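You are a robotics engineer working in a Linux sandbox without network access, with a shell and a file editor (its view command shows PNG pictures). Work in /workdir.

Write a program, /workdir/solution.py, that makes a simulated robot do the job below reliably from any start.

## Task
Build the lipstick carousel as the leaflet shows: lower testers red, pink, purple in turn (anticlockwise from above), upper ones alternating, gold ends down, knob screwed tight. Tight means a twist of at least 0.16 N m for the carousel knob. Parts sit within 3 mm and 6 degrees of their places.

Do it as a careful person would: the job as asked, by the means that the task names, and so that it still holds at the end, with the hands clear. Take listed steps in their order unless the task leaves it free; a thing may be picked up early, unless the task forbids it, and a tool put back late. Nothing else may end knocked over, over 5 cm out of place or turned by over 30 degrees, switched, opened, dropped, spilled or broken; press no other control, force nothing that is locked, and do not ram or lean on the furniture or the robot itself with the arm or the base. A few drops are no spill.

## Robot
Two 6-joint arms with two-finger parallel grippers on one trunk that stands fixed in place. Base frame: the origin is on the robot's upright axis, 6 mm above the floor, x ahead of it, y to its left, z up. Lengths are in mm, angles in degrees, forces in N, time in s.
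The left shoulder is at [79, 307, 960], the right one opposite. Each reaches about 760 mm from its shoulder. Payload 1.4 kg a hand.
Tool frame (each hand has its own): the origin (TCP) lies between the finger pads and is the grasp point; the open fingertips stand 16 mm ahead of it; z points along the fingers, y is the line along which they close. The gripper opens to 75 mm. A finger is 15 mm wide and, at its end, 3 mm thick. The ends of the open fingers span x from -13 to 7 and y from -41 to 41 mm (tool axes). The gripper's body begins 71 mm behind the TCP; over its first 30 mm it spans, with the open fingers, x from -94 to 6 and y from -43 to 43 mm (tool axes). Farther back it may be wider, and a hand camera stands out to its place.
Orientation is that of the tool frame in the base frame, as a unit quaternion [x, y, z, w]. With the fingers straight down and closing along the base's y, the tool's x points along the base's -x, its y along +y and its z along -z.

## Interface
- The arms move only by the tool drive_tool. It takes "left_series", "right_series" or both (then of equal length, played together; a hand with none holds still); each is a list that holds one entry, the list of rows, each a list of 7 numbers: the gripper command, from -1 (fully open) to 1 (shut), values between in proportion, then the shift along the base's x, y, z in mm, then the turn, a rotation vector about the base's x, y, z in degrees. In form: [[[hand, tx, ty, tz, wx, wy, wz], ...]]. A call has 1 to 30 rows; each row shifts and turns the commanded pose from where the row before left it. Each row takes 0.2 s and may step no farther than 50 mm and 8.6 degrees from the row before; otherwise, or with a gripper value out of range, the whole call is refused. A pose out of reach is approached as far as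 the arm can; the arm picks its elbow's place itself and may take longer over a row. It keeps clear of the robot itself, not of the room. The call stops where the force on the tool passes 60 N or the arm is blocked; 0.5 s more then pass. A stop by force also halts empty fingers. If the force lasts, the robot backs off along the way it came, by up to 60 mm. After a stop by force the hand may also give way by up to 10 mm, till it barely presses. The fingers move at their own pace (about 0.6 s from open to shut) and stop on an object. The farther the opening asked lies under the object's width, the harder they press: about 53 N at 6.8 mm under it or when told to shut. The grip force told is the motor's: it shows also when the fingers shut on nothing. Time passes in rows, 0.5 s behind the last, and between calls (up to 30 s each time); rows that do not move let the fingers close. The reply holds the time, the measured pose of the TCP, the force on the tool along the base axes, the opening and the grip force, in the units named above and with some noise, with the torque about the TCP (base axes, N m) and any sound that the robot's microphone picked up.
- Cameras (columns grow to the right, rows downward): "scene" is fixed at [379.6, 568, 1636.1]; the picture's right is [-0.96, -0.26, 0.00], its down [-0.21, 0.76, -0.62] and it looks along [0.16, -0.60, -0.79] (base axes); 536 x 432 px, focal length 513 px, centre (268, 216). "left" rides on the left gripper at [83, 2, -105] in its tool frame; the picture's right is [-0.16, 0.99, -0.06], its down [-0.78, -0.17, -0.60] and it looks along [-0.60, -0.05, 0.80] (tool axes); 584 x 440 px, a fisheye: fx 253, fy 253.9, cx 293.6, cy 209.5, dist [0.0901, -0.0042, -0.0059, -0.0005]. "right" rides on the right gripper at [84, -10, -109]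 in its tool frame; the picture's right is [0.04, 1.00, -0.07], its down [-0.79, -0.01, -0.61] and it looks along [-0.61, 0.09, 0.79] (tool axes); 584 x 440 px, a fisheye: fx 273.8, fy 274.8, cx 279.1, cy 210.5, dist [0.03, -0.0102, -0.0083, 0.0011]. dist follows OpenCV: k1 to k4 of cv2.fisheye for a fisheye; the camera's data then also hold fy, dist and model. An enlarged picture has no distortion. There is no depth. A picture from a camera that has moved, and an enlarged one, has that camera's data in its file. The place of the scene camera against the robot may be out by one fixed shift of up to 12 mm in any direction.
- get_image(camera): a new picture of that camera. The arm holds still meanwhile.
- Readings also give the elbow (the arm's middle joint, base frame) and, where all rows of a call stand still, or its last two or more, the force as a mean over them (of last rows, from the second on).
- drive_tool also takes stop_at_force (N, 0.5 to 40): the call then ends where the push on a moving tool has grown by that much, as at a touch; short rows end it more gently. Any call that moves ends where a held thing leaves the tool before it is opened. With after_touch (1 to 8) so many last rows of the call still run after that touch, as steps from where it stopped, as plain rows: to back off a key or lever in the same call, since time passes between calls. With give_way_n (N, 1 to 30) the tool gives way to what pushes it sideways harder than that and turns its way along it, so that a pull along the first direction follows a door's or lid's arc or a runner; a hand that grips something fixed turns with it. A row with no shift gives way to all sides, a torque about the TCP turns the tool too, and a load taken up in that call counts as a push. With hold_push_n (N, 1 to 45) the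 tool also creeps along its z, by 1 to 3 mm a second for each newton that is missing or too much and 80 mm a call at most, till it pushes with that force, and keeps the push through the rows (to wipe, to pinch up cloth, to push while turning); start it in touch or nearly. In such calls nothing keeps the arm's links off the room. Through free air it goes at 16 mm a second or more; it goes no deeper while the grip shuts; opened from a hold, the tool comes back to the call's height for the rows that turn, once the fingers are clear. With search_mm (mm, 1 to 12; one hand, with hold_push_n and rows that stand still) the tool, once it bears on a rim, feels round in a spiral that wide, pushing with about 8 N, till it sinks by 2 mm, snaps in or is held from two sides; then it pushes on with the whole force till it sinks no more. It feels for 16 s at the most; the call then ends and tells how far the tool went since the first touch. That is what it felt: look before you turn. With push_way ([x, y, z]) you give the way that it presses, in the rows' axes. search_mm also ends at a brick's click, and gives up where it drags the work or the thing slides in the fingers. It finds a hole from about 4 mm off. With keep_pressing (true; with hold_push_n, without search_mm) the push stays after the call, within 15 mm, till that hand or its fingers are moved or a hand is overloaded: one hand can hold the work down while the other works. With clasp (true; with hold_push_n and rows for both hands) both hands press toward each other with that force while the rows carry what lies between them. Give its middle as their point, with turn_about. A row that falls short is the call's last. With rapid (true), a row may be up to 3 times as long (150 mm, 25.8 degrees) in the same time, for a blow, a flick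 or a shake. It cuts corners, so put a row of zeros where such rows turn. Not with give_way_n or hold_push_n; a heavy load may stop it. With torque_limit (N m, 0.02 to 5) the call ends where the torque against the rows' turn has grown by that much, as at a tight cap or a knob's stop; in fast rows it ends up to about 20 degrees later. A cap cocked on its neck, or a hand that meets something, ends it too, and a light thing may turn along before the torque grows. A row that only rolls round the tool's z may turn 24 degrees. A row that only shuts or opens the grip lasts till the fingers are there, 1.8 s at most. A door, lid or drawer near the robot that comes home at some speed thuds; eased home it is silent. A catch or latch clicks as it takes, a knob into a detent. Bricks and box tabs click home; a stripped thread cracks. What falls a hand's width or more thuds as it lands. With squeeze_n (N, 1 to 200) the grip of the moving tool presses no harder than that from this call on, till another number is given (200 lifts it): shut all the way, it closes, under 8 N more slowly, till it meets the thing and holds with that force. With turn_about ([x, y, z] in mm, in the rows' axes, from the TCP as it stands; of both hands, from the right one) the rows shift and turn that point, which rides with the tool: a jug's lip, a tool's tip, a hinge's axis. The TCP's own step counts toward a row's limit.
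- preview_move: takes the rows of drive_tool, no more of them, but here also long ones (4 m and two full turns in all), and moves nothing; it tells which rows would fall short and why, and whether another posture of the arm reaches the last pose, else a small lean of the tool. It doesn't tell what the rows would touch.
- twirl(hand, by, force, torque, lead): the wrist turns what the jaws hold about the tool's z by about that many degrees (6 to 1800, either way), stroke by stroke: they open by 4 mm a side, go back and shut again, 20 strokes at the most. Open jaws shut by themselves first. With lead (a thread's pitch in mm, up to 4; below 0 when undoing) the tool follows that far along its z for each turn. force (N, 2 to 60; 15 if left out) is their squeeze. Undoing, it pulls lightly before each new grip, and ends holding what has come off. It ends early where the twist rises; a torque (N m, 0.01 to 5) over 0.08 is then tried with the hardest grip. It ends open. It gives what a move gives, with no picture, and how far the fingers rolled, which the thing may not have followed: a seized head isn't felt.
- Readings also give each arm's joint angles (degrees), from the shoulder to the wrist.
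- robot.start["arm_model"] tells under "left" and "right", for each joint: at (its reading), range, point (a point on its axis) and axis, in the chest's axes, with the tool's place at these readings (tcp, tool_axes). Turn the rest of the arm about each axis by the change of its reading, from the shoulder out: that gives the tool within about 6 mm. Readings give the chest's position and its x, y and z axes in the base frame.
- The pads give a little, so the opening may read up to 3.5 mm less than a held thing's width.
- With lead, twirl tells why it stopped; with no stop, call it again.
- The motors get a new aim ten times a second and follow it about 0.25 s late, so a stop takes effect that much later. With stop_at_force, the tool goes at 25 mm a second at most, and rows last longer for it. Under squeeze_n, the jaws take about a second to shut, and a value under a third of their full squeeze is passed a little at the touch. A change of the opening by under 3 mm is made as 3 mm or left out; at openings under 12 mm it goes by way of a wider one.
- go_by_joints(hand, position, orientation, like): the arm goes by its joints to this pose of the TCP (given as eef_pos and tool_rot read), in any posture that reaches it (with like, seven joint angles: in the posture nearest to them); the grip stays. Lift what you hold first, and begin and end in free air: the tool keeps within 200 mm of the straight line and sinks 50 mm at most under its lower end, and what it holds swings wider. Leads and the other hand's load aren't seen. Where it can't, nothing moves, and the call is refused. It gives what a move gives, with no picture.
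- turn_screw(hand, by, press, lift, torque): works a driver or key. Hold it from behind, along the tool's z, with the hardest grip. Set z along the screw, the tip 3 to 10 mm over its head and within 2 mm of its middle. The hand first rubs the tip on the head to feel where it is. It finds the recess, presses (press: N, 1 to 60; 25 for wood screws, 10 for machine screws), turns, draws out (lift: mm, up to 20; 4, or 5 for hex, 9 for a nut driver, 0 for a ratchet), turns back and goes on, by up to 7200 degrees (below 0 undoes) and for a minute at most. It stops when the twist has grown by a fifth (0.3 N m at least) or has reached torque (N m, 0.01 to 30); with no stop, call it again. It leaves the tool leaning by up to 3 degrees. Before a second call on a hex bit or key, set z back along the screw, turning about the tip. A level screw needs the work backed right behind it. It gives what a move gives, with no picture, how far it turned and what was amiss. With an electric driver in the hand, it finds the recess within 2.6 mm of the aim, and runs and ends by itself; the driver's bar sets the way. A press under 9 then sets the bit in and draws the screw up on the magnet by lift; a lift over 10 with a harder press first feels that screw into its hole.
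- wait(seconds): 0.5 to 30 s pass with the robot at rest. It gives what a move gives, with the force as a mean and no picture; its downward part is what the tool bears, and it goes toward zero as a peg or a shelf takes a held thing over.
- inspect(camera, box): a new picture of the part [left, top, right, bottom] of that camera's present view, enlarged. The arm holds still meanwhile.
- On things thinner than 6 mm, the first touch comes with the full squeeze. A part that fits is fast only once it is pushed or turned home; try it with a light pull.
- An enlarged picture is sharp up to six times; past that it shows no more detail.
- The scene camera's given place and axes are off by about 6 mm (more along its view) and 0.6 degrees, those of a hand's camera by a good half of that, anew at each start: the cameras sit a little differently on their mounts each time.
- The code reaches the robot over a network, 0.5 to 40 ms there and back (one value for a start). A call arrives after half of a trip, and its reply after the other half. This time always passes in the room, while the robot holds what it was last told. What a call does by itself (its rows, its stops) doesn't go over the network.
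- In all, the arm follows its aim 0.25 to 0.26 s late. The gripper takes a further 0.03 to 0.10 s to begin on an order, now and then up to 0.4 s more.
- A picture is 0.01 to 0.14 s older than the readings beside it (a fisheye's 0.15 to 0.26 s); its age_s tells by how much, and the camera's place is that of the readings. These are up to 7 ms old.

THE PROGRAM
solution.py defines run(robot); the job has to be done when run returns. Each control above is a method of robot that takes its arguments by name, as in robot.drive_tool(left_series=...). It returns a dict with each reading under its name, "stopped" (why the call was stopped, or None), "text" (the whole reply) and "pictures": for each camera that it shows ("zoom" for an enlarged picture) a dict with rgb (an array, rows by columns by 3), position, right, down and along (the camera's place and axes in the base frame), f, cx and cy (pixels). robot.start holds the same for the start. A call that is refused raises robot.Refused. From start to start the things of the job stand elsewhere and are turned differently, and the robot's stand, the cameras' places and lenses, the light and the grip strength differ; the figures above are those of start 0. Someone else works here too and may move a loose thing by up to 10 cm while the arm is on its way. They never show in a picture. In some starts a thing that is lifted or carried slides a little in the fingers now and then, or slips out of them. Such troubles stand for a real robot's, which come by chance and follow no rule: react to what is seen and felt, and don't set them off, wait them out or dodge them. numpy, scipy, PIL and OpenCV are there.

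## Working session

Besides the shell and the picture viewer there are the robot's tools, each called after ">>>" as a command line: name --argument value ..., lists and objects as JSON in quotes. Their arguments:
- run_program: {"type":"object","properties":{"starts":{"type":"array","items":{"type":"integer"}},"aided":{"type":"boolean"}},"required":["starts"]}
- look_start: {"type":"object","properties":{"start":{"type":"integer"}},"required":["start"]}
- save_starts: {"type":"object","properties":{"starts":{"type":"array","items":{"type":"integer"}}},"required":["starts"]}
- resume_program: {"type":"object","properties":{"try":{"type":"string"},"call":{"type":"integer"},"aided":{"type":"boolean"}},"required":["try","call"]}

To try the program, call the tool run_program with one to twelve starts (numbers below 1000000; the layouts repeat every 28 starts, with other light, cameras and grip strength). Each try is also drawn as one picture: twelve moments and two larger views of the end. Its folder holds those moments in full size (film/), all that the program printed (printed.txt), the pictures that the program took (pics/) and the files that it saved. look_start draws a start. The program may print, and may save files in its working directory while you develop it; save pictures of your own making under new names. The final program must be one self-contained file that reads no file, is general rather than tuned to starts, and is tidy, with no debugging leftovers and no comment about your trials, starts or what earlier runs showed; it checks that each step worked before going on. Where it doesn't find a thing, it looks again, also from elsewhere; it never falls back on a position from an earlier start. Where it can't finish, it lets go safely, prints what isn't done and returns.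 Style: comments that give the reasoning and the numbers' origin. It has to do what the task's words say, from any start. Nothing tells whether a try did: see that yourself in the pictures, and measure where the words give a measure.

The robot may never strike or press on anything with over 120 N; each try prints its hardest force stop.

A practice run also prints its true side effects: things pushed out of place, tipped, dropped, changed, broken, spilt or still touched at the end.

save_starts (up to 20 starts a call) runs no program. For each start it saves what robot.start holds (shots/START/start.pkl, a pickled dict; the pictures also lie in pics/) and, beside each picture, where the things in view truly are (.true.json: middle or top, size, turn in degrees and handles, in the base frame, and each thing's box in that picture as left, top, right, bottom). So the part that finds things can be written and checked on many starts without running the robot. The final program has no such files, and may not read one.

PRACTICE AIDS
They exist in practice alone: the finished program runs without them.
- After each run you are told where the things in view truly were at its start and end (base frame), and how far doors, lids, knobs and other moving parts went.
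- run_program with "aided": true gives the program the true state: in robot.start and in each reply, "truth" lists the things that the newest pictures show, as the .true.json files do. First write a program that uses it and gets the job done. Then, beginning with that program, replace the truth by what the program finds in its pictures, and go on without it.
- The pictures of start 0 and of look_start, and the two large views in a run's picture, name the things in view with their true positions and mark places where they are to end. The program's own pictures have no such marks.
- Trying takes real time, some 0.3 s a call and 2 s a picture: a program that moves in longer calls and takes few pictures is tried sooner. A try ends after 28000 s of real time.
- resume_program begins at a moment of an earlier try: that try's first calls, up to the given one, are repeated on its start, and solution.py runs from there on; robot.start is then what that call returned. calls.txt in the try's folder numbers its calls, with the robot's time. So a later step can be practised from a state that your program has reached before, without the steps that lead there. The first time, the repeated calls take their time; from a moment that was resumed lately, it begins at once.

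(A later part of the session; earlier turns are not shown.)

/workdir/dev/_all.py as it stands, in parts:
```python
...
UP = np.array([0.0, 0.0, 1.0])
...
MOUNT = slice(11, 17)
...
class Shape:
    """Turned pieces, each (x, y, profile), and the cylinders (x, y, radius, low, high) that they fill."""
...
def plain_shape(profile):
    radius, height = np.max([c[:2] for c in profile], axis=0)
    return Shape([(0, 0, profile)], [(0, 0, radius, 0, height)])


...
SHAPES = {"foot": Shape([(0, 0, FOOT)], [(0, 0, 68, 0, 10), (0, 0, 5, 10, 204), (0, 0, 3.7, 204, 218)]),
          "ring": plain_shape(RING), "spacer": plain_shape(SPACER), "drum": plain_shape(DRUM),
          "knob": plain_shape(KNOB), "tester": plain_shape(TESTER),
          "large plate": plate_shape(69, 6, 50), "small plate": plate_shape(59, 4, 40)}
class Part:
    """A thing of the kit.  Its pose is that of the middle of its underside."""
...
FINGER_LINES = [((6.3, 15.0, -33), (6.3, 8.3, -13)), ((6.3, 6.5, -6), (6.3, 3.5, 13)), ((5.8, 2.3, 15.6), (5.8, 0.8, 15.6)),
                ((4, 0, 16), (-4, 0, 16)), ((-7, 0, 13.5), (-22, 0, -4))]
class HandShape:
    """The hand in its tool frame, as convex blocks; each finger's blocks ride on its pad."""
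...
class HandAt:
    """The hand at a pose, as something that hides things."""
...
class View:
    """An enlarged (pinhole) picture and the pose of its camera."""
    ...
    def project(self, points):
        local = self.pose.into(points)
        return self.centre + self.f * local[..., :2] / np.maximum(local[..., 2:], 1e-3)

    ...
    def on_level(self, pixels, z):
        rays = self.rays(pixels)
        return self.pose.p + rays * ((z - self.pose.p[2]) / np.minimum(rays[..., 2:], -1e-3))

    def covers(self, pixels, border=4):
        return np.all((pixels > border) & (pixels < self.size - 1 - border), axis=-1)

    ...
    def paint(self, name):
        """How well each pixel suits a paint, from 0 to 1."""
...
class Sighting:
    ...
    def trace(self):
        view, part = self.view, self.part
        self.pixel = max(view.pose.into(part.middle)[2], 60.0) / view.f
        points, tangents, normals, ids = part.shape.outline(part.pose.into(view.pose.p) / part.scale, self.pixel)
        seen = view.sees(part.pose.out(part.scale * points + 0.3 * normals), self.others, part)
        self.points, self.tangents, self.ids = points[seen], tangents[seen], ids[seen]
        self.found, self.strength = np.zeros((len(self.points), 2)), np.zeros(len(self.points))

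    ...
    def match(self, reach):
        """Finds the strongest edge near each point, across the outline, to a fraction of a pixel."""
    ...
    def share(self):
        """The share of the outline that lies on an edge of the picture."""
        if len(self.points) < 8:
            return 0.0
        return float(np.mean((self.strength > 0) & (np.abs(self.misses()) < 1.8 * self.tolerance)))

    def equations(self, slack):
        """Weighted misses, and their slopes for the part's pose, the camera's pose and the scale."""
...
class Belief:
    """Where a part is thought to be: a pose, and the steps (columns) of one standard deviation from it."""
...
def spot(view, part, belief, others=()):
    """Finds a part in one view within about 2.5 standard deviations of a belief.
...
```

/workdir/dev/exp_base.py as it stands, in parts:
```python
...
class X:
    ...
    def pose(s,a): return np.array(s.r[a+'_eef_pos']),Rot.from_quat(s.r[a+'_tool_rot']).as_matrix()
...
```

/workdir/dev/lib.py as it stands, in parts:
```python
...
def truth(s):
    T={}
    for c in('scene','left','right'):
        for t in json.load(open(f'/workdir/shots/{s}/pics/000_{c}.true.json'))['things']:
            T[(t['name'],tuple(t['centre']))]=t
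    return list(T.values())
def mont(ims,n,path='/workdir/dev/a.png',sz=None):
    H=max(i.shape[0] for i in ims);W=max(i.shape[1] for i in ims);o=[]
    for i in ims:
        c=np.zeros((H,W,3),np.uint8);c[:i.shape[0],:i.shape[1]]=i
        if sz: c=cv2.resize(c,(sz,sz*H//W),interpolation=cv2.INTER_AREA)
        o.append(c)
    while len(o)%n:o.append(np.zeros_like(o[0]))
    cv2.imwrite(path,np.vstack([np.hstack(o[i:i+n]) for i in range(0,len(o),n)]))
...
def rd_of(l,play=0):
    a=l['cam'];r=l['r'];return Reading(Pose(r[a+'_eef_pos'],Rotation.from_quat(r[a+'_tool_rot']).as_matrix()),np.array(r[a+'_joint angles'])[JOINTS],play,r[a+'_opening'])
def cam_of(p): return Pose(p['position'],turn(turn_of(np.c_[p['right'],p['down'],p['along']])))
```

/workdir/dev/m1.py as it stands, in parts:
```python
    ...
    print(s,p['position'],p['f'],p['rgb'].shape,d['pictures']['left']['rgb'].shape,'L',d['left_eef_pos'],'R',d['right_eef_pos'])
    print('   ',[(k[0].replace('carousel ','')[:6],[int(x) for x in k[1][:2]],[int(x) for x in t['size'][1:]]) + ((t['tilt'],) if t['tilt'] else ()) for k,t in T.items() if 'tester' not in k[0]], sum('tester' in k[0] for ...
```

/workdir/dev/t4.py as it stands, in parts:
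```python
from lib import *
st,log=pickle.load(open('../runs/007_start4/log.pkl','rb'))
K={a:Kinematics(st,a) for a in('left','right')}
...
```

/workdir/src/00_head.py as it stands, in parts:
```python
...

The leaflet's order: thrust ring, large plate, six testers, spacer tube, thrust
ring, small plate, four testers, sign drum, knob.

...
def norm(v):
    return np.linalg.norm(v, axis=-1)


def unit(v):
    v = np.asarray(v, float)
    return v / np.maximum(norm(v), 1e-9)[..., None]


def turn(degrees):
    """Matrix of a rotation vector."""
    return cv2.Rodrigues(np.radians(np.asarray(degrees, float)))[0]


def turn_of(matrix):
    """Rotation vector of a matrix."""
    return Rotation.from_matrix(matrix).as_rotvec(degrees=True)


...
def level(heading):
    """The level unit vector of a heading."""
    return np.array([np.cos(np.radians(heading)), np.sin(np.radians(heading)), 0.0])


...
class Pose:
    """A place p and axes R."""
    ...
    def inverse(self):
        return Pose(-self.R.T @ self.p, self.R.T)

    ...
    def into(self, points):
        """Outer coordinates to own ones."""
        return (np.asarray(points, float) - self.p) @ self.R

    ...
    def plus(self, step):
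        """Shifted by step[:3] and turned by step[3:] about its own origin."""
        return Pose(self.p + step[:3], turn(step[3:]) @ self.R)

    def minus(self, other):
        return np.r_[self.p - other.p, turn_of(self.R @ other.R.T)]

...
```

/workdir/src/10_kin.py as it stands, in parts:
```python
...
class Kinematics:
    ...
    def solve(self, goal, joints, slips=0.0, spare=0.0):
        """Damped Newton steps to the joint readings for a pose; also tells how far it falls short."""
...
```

View /workdir/dev/a.png

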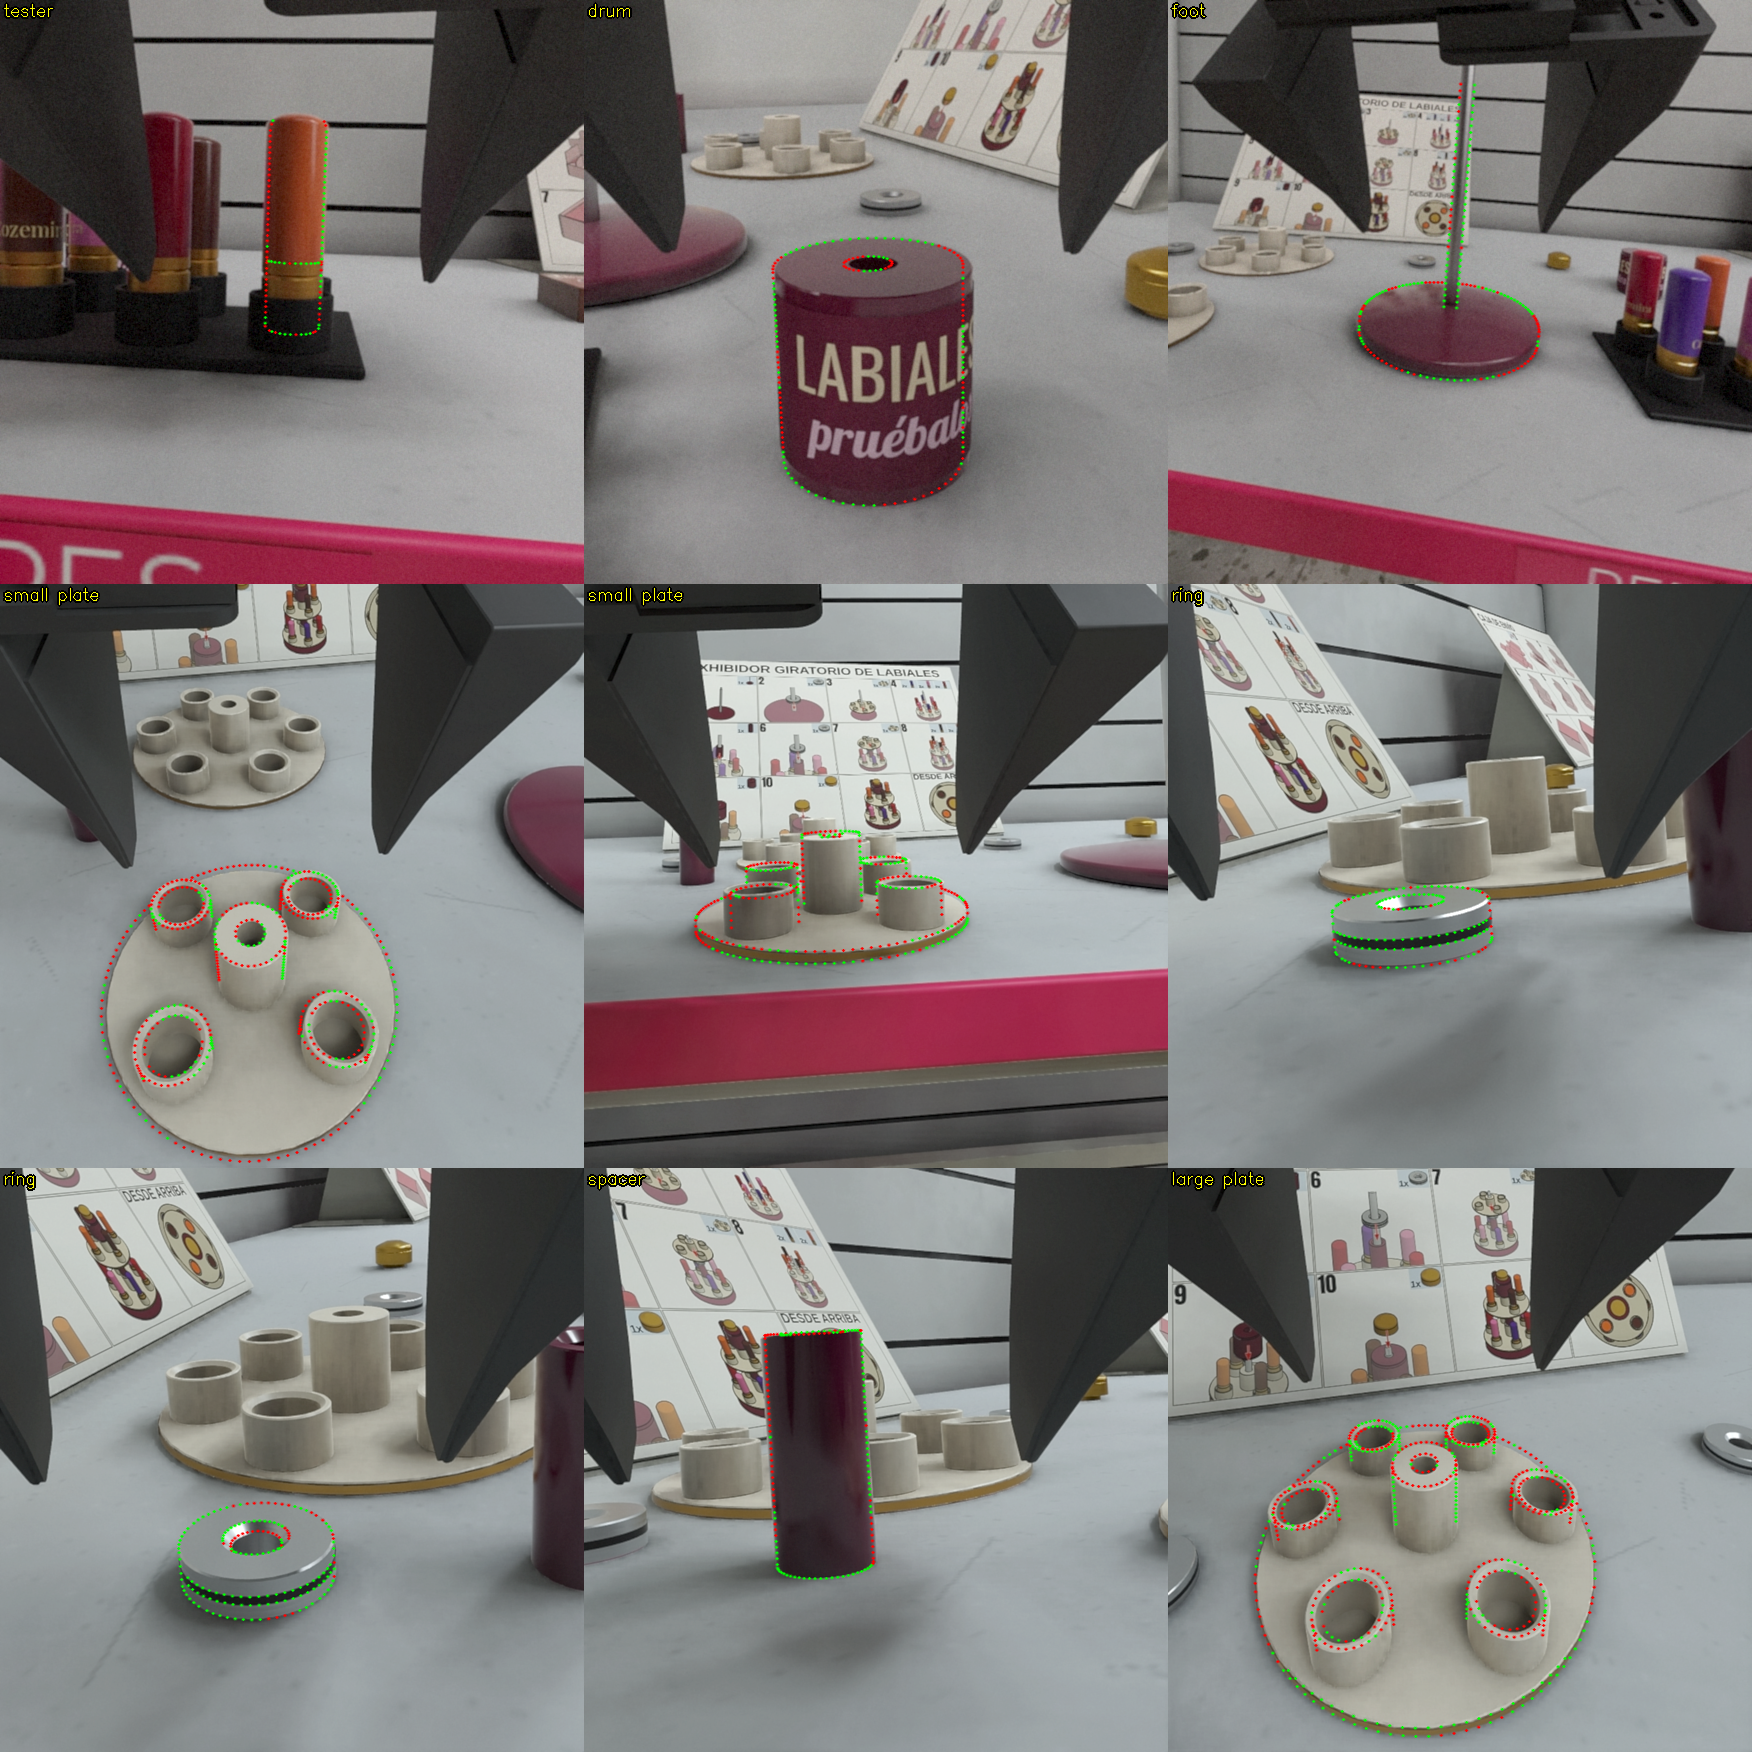

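```bash
cd /workdir/dev; cat > t5.py <<'E'
from lib import *
import collections
D=collections.defaultdict(list)
for s in range(28):
    T=truth(s);f=[t for t in T if 'foot' in t['name']][0]
    k=(f['size'][1]+f['size'][2])/(136+217.6);z0=f['foot_top_z'][0]
    for t in T: D[t['name'].split(' lip')[-1]].append(np.r_[t['size'],t['foot_top_z'][0]-z0]/k)
for n,v in D.items(): print(n,np.mean(v,0),np.std(v,0))
E
python3 t5.py
cat > dims.py <<'E'
from lib import *
import scipy.sparse as sp
P=dict(fR=68,fz1=7.5,fr2=67.4,fz2=9.3,fr3=66,fz3=10,fz4=10.5,pR=5,pz=203.5,tR=3.7,pH=217.6,tr2=3,
 rR=16.3,rc=15.7,rb0=3.5,rb1=5.5,rH=9.05,rh=7,ri=5.4,riz=7.4,rz=8.4,
 sR=10.4,sH=50,dR=21,dH=46,di=5.4,dL=21.4,
 kR=15,kz1=13,kr2=14.3,kz2=15,kr3=12.5,kz3=16.3,kH=17,
 eg=9,ez=23,eR=9.2,ez1=66.5,er2=8.5,ez2=68.6,er3=6.5,ez3=69.8,
 cR=12.7,cH=18,cc=11.2,ci=9.7,ciz=16.5,LR=69,SR=59,th=3.3,hR=13,hH=36,hi=5.4,Lp=50,Sp=40,Lt=68.6,St=58.6)
FIX=dict(fR=.02,pH=.3,rH=.1,sH=.1,dH=.1,hH=.1,LR=.15,SR=.15,rR=.07,sR=.07,dR=.07,ez3=.1,eR=.06)
def prof(kind,p):
    g=type('o',(),p)
    if kind=='foot': return [[(0,0,0,None),(g.fR,0,0,"maroon"),(g.fR,g.fz1,0,None),(g.fr2,g.fz2,0,None),(g.fr3,g.fz3,0,"maroon"),(g.pR,g.fz4,0,None),(g.pR,g.pz,0,None),(g.tR,g.pz+1.8,0,None),(g.tR,g.pH-1.2,0,None),(g.tr2,g.pH,0,None),(0,g.pH,0,None)]],0
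    if kind=='ring': return [[(g.ri,1.6,0,None),(g.rh,0,1,"steel"),(g.rc,0,0,None),(g.rR,g.rH-g.rz,0,"steel"),(g.rR,g.rb0,1,"black"),(g.rR,g.rb1,1,"steel"),(g.rR,g.rz,0,None),(g.rc,g.rH,0,"steel"),(g.rh,g.rH,1,None),(g.ri,g.riz,1,None),(g.ri,1.6,0,None)]],0
    if kind=='spacer': return [[(5.4,1.6,0,None),(7,0,0,"maroon"),(g.sR,0,0,"maroon"),(g.sR,g.sH,0,"maroon"),(7,g.sH,0,None),(5.4,48.4,0,None)]],0
    if kind=='drum': return [[(5.4,1.6,0,None),(7,0,0,"maroon"),(g.dR,0,0,"maroon"),(g.dL,4,0,"maroon"),(g.dL,42,0,"maroon"),(g.dR,g.dH,0,"maroon"),(g.di,g.dH,1,None),(g.di,36,0,None)]],0
    if kind=='knob': return [[(4,8,0,None),(4,1.5,0,None),(5.5,0,1,"gold"),(g.kR,0,0,"gold"),(g.kR,g.kz1,0,None),(g.kr2,g.kz2,0,None),(g.kr3,g.kz3,0,"gold"),(0,g.kz3+.4,0,None)]],0
    if kind=='tester': return [[(0,15,0,"gold"),(g.eg,15.,0,"gold"),(g.eR,g.ez,1,"cap"),(g.eR,g.ez1,0,None),(g.er2,g.ez2,0,None),(g.er3,g.ez3,0,"cap"),(0,70,0,None)]],0
    R,pp,Rt=(g.LR,g.Lp,g.Lt) if kind[0]=='l' else (g.SR,g.Sp,g.St)
    return [[(5.4,1.6,0,None),(7,0,1,"cream"),(R,0,1,"gold"),(Rt,g.th,1,"cream"),(g.hR,g.th,0,"cream"),(g.hR,g.hH,1,"cream"),(g.hi,g.hH,1,None),(g.hi,26,0,None)],[(g.cR,g.th,0,"cream"),(g.cR,g.cH,1,None),(g.cc,g.cH,0,None),(g.ci,g.ciz,1,None),(g.ci,g.th,0,None)]],pp
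def setshapes():
    for k in SHAPES:
        pr,pp=prof(k,P)
        if 'plate' in k:
            n=6 if k[0]=='l' else 4;c=[pp*level(360*i/n) for i in range(n)]
            sh=Shape([(0,0,pr[0])]+[(x,y,pr[1]) for x,y,_ in c],[(0,0,pr[0][3][0],0,P['th']),(0,0,P['hR'],P['th'],P['hH'])]+[(x,y,P['cR'],P['th'],P['cH']) for x,y,_ in c],c)
        elif k=='foot': sh=Shape([(0,0,pr[0])],SHAPES[k].solids)
        else: sh=plain_shape(pr[0])
        SHAPES[k].__dict__.update(sh.__dict__)
setshapes()
st,log=pickle.load(open('../runs/007_start4/log.pkl','rb'));log6=pickle.load(open('../runs/006_start4/log.pkl','rb'))[1]
K={a:Kinematics(st,a) for a in('left','right')}
K['left'].errors[:17]=[1.11,.16,-.02,-2.1,-.99,-.47,.07,.02,.15,.87,.1,-1.91,-.48,.97,.36,0,0]
K['right'].errors[:17]=[-1.18,.73,-.38,1.63,.94,-2.9,.06,0,.54,.74,.12,.41,1.31,3.18,.28,-.4,-.08]
s=1.072
def view(l):
    a=l['cam'];rd=rd_of(l);m=(rd.pose.inverse()@cam_of(l['pic'])).plus(K[a].errors[MOUNT]);T=K[a].truth(rd)
    g=np.median(log[35 if a=='left' else 15]['pic']['rgb'][:100].reshape(-1,3),0)
    v=View(l['pic'],T@m,g.mean()/g,[HandAt(HandShape(m),T,rd.opening-5)]);v.spread=np.array([1,1,1,.15,.15,.15]);v.base=v.pose;return v
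L=[(l,i>=17) for i,l in enumerate(log) if i>8 and (l['tag']!='wide' or i in(12,14,22))]+[(l,False) for i,l in enumerate(log6) if i in(0,1,16,17,27,28,29,30,38,42,46,50,53,54,69,70,80,81,82,83,84,90,93,95,99)]
V=[(view(l),m) for l,m in L]
parts=[]
for t in truth(4):
    n=t['name'];k={'carousel foot':'foot','thrust ring':'ring','large carousel plate':'large plate','small carousel plate':'small plate','spacer tube':'spacer','sign drum':'drum'}.get(n,'tester')
    parts.append(Part(k,Pose(np.r_[t['centre'][:2],t['foot_top_z'][0]]+[3,-11,-8],turn([0,0,{'large plate':28,'small plate':46}.get(k,0)])),s,n.split()[0] if k=='tester' else None))
parts.append(Part('tester',Pose([496+3,-283-11,740]),s,'brown'))
v=view(log6[93]);g=cv2.morphologyEx((v.paint('gold')>.5).astype(np.uint8),cv2.MORPH_OPEN,np.ones((5,5)));n,lab,stt,cen=cv2.connectedComponentsWithStats(g)
c=[v.on_level(c,745) for c in cen[1:]];c=min(c,key=lambda c:norm(c[:2]-[690,-180]));print('knob',c)
parts.append(Part('knob',Pose([*c[:2],736]),s))
SS=[]
for v,moved in V:
    ps=[p for p in parts if not(moved and p.kind=='drum')]
    for p in ps:
        if v.pose.into(p.middle)[2]<60 or not (v.covers(v.project(p.middle)) or v.covers(v.project(p.top))) or p.radius*v.f/v.pose.into(p.middle)[2]<14: continue
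        q=spot(v,p,Belief(p.pose,2.5,1.5,0.1,2 if 'plate' in p.kind else 0),ps)
        if q.edges>.55 and len(q.points)>30: q.part=p;SS.append(q)
    v._paints={};v._hsv=None;v.field=None
print(len(SS),{k:sum(q.part.kind==k for q in SS) for k in SHAPES})
views=list({id(q.view):q.view for q in SS}.values());names=list(P);P0=dict(P);pose0={p:p.pose for p in parts}
for it in range(12):
    n=6*(len(parts)+len(views))+len(names);H=np.zeros((n,n));g=np.zeros(n);b=n-len(names)
    zt=np.mean([p.pose.p[2] for p in parts if p.kind!='tester'])
    for i,p in enumerate(parts):
        w=1/np.array([10,10,3 if p.kind=='tester' else .3,*[1 if p.kind=='tester' else .1]*2,10 if 'plate' in p.kind else .01])**2;o=p.pose.minus(pose0[p]);o[2]=p.pose.p[2]-zt-(4 if p.kind=='tester' else 0)
        H[6*i:6*i+6,6*i:6*i+6]+=np.diag(w);g[6*i:6*i+6]+=w*o
    for i,v in enumerate(views,len(parts)):
        w=1/v.spread**2;H[6*i:6*i+6,6*i:6*i+6]+=np.diag(w);g[6*i:6*i+6]+=w*v.pose.minus(v.expected)
    for i,k in enumerate(names):
        w=1/FIX.get(k,.7)**2;H[b+i,b+i]+=w;g[b+i]+=w*(P[k]-P0[k])
    DV={}
    for kind in SHAPES:
        A=lambda pr:[np.array([c[:2] for c in x],float) for x in pr]
        p0,pp0=prof(kind,P);DV[kind]=[]
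        for k in names:
            p1,pp1=prof(kind,{**P,k:P[k]+1});DV[kind].append(([a-c for a,c in zip(A(p1),A(p0))],pp1-pp0))
    for q in SS:
        if it>1: q.trace();q.match(4 if it<7 else 2.5)
        if q.part.kind=='tester': q.strength=q.strength*(q.ids>1.2)
        m,jp,jv,_=q.equations([30,10,5,4,4,3,3,2,2,2,2,2][it]);sl=jp[:,:3]@q.part.pose.R*s
        cup=q.ids>=100;cen=np.zeros((len(m),3))
        if cup.any(): C=q.part.shape.cups;cen[cup]=C[np.argmin(norm(q.points[cup,None,:2]-C[:,:2]),1)]
        er=unit((q.points-cen)*[1,1,0]);lo=np.floor(q.ids%100).astype(int);hi=np.ceil(q.ids%100).astype(int);Jp=np.zeros((len(m),len(names)))
        for j,(dv,dp) in enumerate(DV[q.part.kind]):
            d=np.zeros((len(m),2));d[~cup]=(dv[0][lo[~cup]]+dv[0][hi[~cup]])/2
            if cup.any(): d[cup]=(dv[1][lo[cup]]+dv[1][hi[cup]])/2
            Jp[:,j]=np.sum(sl*(er*d[:,:1]+UP*d[:,1:]+dp*unit(cen*[1,1,0])),1)
        i=parts.index(q.part);k=views.index(q.view)+len(parts);idx=np.r_[6*i:6*i+6,6*k:6*k+6,b:n];Jm=np.c_[jp,jv,Jp]
        H[np.ix_(idx,idx)]+=Jm.T@Jm;g[idx]+=Jm.T@m
    d=-np.linalg.solve(H,g)
    for i,t in enumerate(parts+views): t.pose=t.pose.plus(d[6*i:6*i+6])
    for i,k in enumerate(names): P[k]+=d[b+i]
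    setshapes()
sd=np.sqrt(np.diag(np.linalg.inv(H)))[b:]
print(' '.join(f'{k}={P[k]:.2f}({e:.2f})' for k,e in zip(names,sd)))
for p in parts: print(p,p.pose.p,turn_of(p.pose.R),np.round(np.mean([q.share() for q in SS if q.part is p] or [0]),2))
print(np.std([v.pose.minus(v.expected) for v in views],0))
E
time python3 dims.py
```

```text
carousel foot [136.02 136.02 217.58   0.  ] [0.19 0.19 0.19 0.  ]
thrust ring [34.15 32.32  8.99  0.  ] [0.32 0.25 0.35 0.  ]
large carousel plate [138.02 138.02  35.96   0.  ] [0.24 0.24 0.32 0.  ]
spacer tube [21.94 20.83 50.02  0.  ] [0.32 0.29 0.24 0.  ]
small carousel plate [118.13 118.13  35.96   0.  ] [0.36 0.36 0.32 0.  ]
sign drum [44.08 41.8  46.06  0.  ] [0.28 0.28 0.25 0.  ]
stick tester [18.93 18.93 70.04  4.08] [0.29 0.29 0.27 0.24]
knob [ 511.93 -238.89  745.  ]
136 {'foot': 21, 'ring': 17, 'spacer': 6, 'drum': 12, 'knob': 0, 'tester': 46, 'large plate': 21, 'small plate': 13}
fR=67.97(0.02) fz1=7.02(0.46) fr2=67.20(0.17) fz2=8.63(0.22) fr3=66.34(0.41) fz3=9.29(0.23) fz4=10.50(0.70) pR=4.79(0.02) pz=204.16(0.33) tR=3.36(0.04) pH=217.16(0.18) tr2=2.73(0.46) rR=16.57(0.04) rc=16.32(0.08) rb0=3.28(0.06) rb1=5.22(0.06) rH=9.03(0.06) rh=7.39(0.04) ri=5.15(0.06) riz=7.00(0.08) rz=8.83(0.08) sR=10.64(0.02) sH=50.05(0.06) dR=21.08(0.05) dH=45.95(0.07) di=4.69(0.06) dL=22.01(0.04) kR=15.00(0.70) kz1=13.00(0.70) kr2=14.30(0.70) kz2=15.00(0.70) kr3=12.50(0.70) kz3=16.30(0.70) kH=17.00(0.70) eg=9.13(0.05) ez=24.51(0.19) eR=9.38(0.01) ez1=66.86(0.24) er2=8.39(0.50) ez2=68.56(0.51) er3=6.27(0.33) ez3=69.78(0.10) cR=13.20(0.02) cH=19.72(0.06) cc=10.74(0.06) ci=9.87(0.04) ciz=18.28(0.07) LR=68.85(0.08) SR=58.99(0.08) th=3.37(0.06) hR=14.02(0.04) hH=35.89(0.06) hi=5.02(0.08) Lp=51.92(0.05) Sp=42.03(0.05) Lt=68.77(0.07) St=58.97(0.07)
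foot [499.71 -18.08 736.47] [0.07 0.75 0.  ] 0.77
ring [663.5   34.55 733.36] [ 0.01  0.12 -0.  ] 0.75
ring [613.21 336.58 734.21] [0.01 0.11 0.  ] 0.85
large plate [628.44 220.66 734.08] [ 0.18  0.64 27.6 ] 0.72
spacer [543.41 308.62 735.25] [-0.13  0.23  0.  ] 0.85
small plate [435.56 217.27 736.25] [ 0.22  0.36 45.16] 0.76
drum [ 583.32 -216.29  733.81] [0.03 0.28 0.  ] 0.9
red tester [ 441.35 -296.41  740.06] [ 0.12  0.19 -0.  ] 0.5
pink tester [ 489.78 -250.93  739.06] [-0.59  0.35 -0.  ] 0.65
purple tester [ 439.32 -160.56  741.57] [-0.22  0.19 -0.  ] 0.57
red tester [ 489.49 -161.06  739.85] [-0.68 -0.5  -0.  ] 0.68
pink tester [ 438.48 -205.37  741.61] [-0.11  1.02  0.  ] 0.52
purple tester [ 489.36 -341.8   739.25] [ 0.23  0.85 -0.  ] 0.75
orange tester [ 488.18 -205.75  740.83] [-0.07  0.87  0.  ] 0.54
brown tester [ 438.87 -250.95  740.01] [-0.67  1.5   0.  ] 0.49
orange tester [ 440.81 -341.61  739.88] [0.04 1.7  0.  ] 0.59
brown tester [ 489.58 -296.14  738.57] [0.14 0.66 0.  ] 0.63
knob [ 511.93 -238.89  734.82] [0. 0. 0.] 0.0
[0.67 1.19 0.96 0.1  0.12 0.12]
real	0m27.650s
user	0m37.796s
sys	0m1.164s
```

```bash
cd /workdir/dev; cat > t6.py <<'E'
from lib import *
o=[]
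for run,idx in(('006_start4',(31,84)),('006_start9',(31,))):
    st,log=pickle.load(open(f'../runs/{run}/log.pkl','rb'))
    for i in idx:
        l=log[i];rd=rd_of(l);m=rd.pose.inverse()@cam_of(l['pic']);v=View(l['pic'],m,np.ones(3))
        for sg in(-1,1):
            c=v.project(np.array([0,sg*42,0.]));x0,y0=int(c[0]-60),int(c[1]-60);k=4
            im=cv2.resize((255*(v.rgb[y0:y0+150,x0:x0+120,::-1]/255)**.5).astype(np.uint8),None,fx=k,fy=k,interpolation=cv2.INTER_CUBIC)
            for a,b in FINGER_LINES:
                q=[tuple(int(z) for z in (v.project(np.array([p[0],sg*(rd.opening/2+p[1]),p[2]]))-[x0,y0]+.5)*k) for p in(a,b)]
                cv2.line(im,q[0],q[1],(0,0,255),1,cv2.LINE_AA)
            o.append(im)
mont(o,6,sz=320)
E
python3 t6.py
```

```text
(no output)
```

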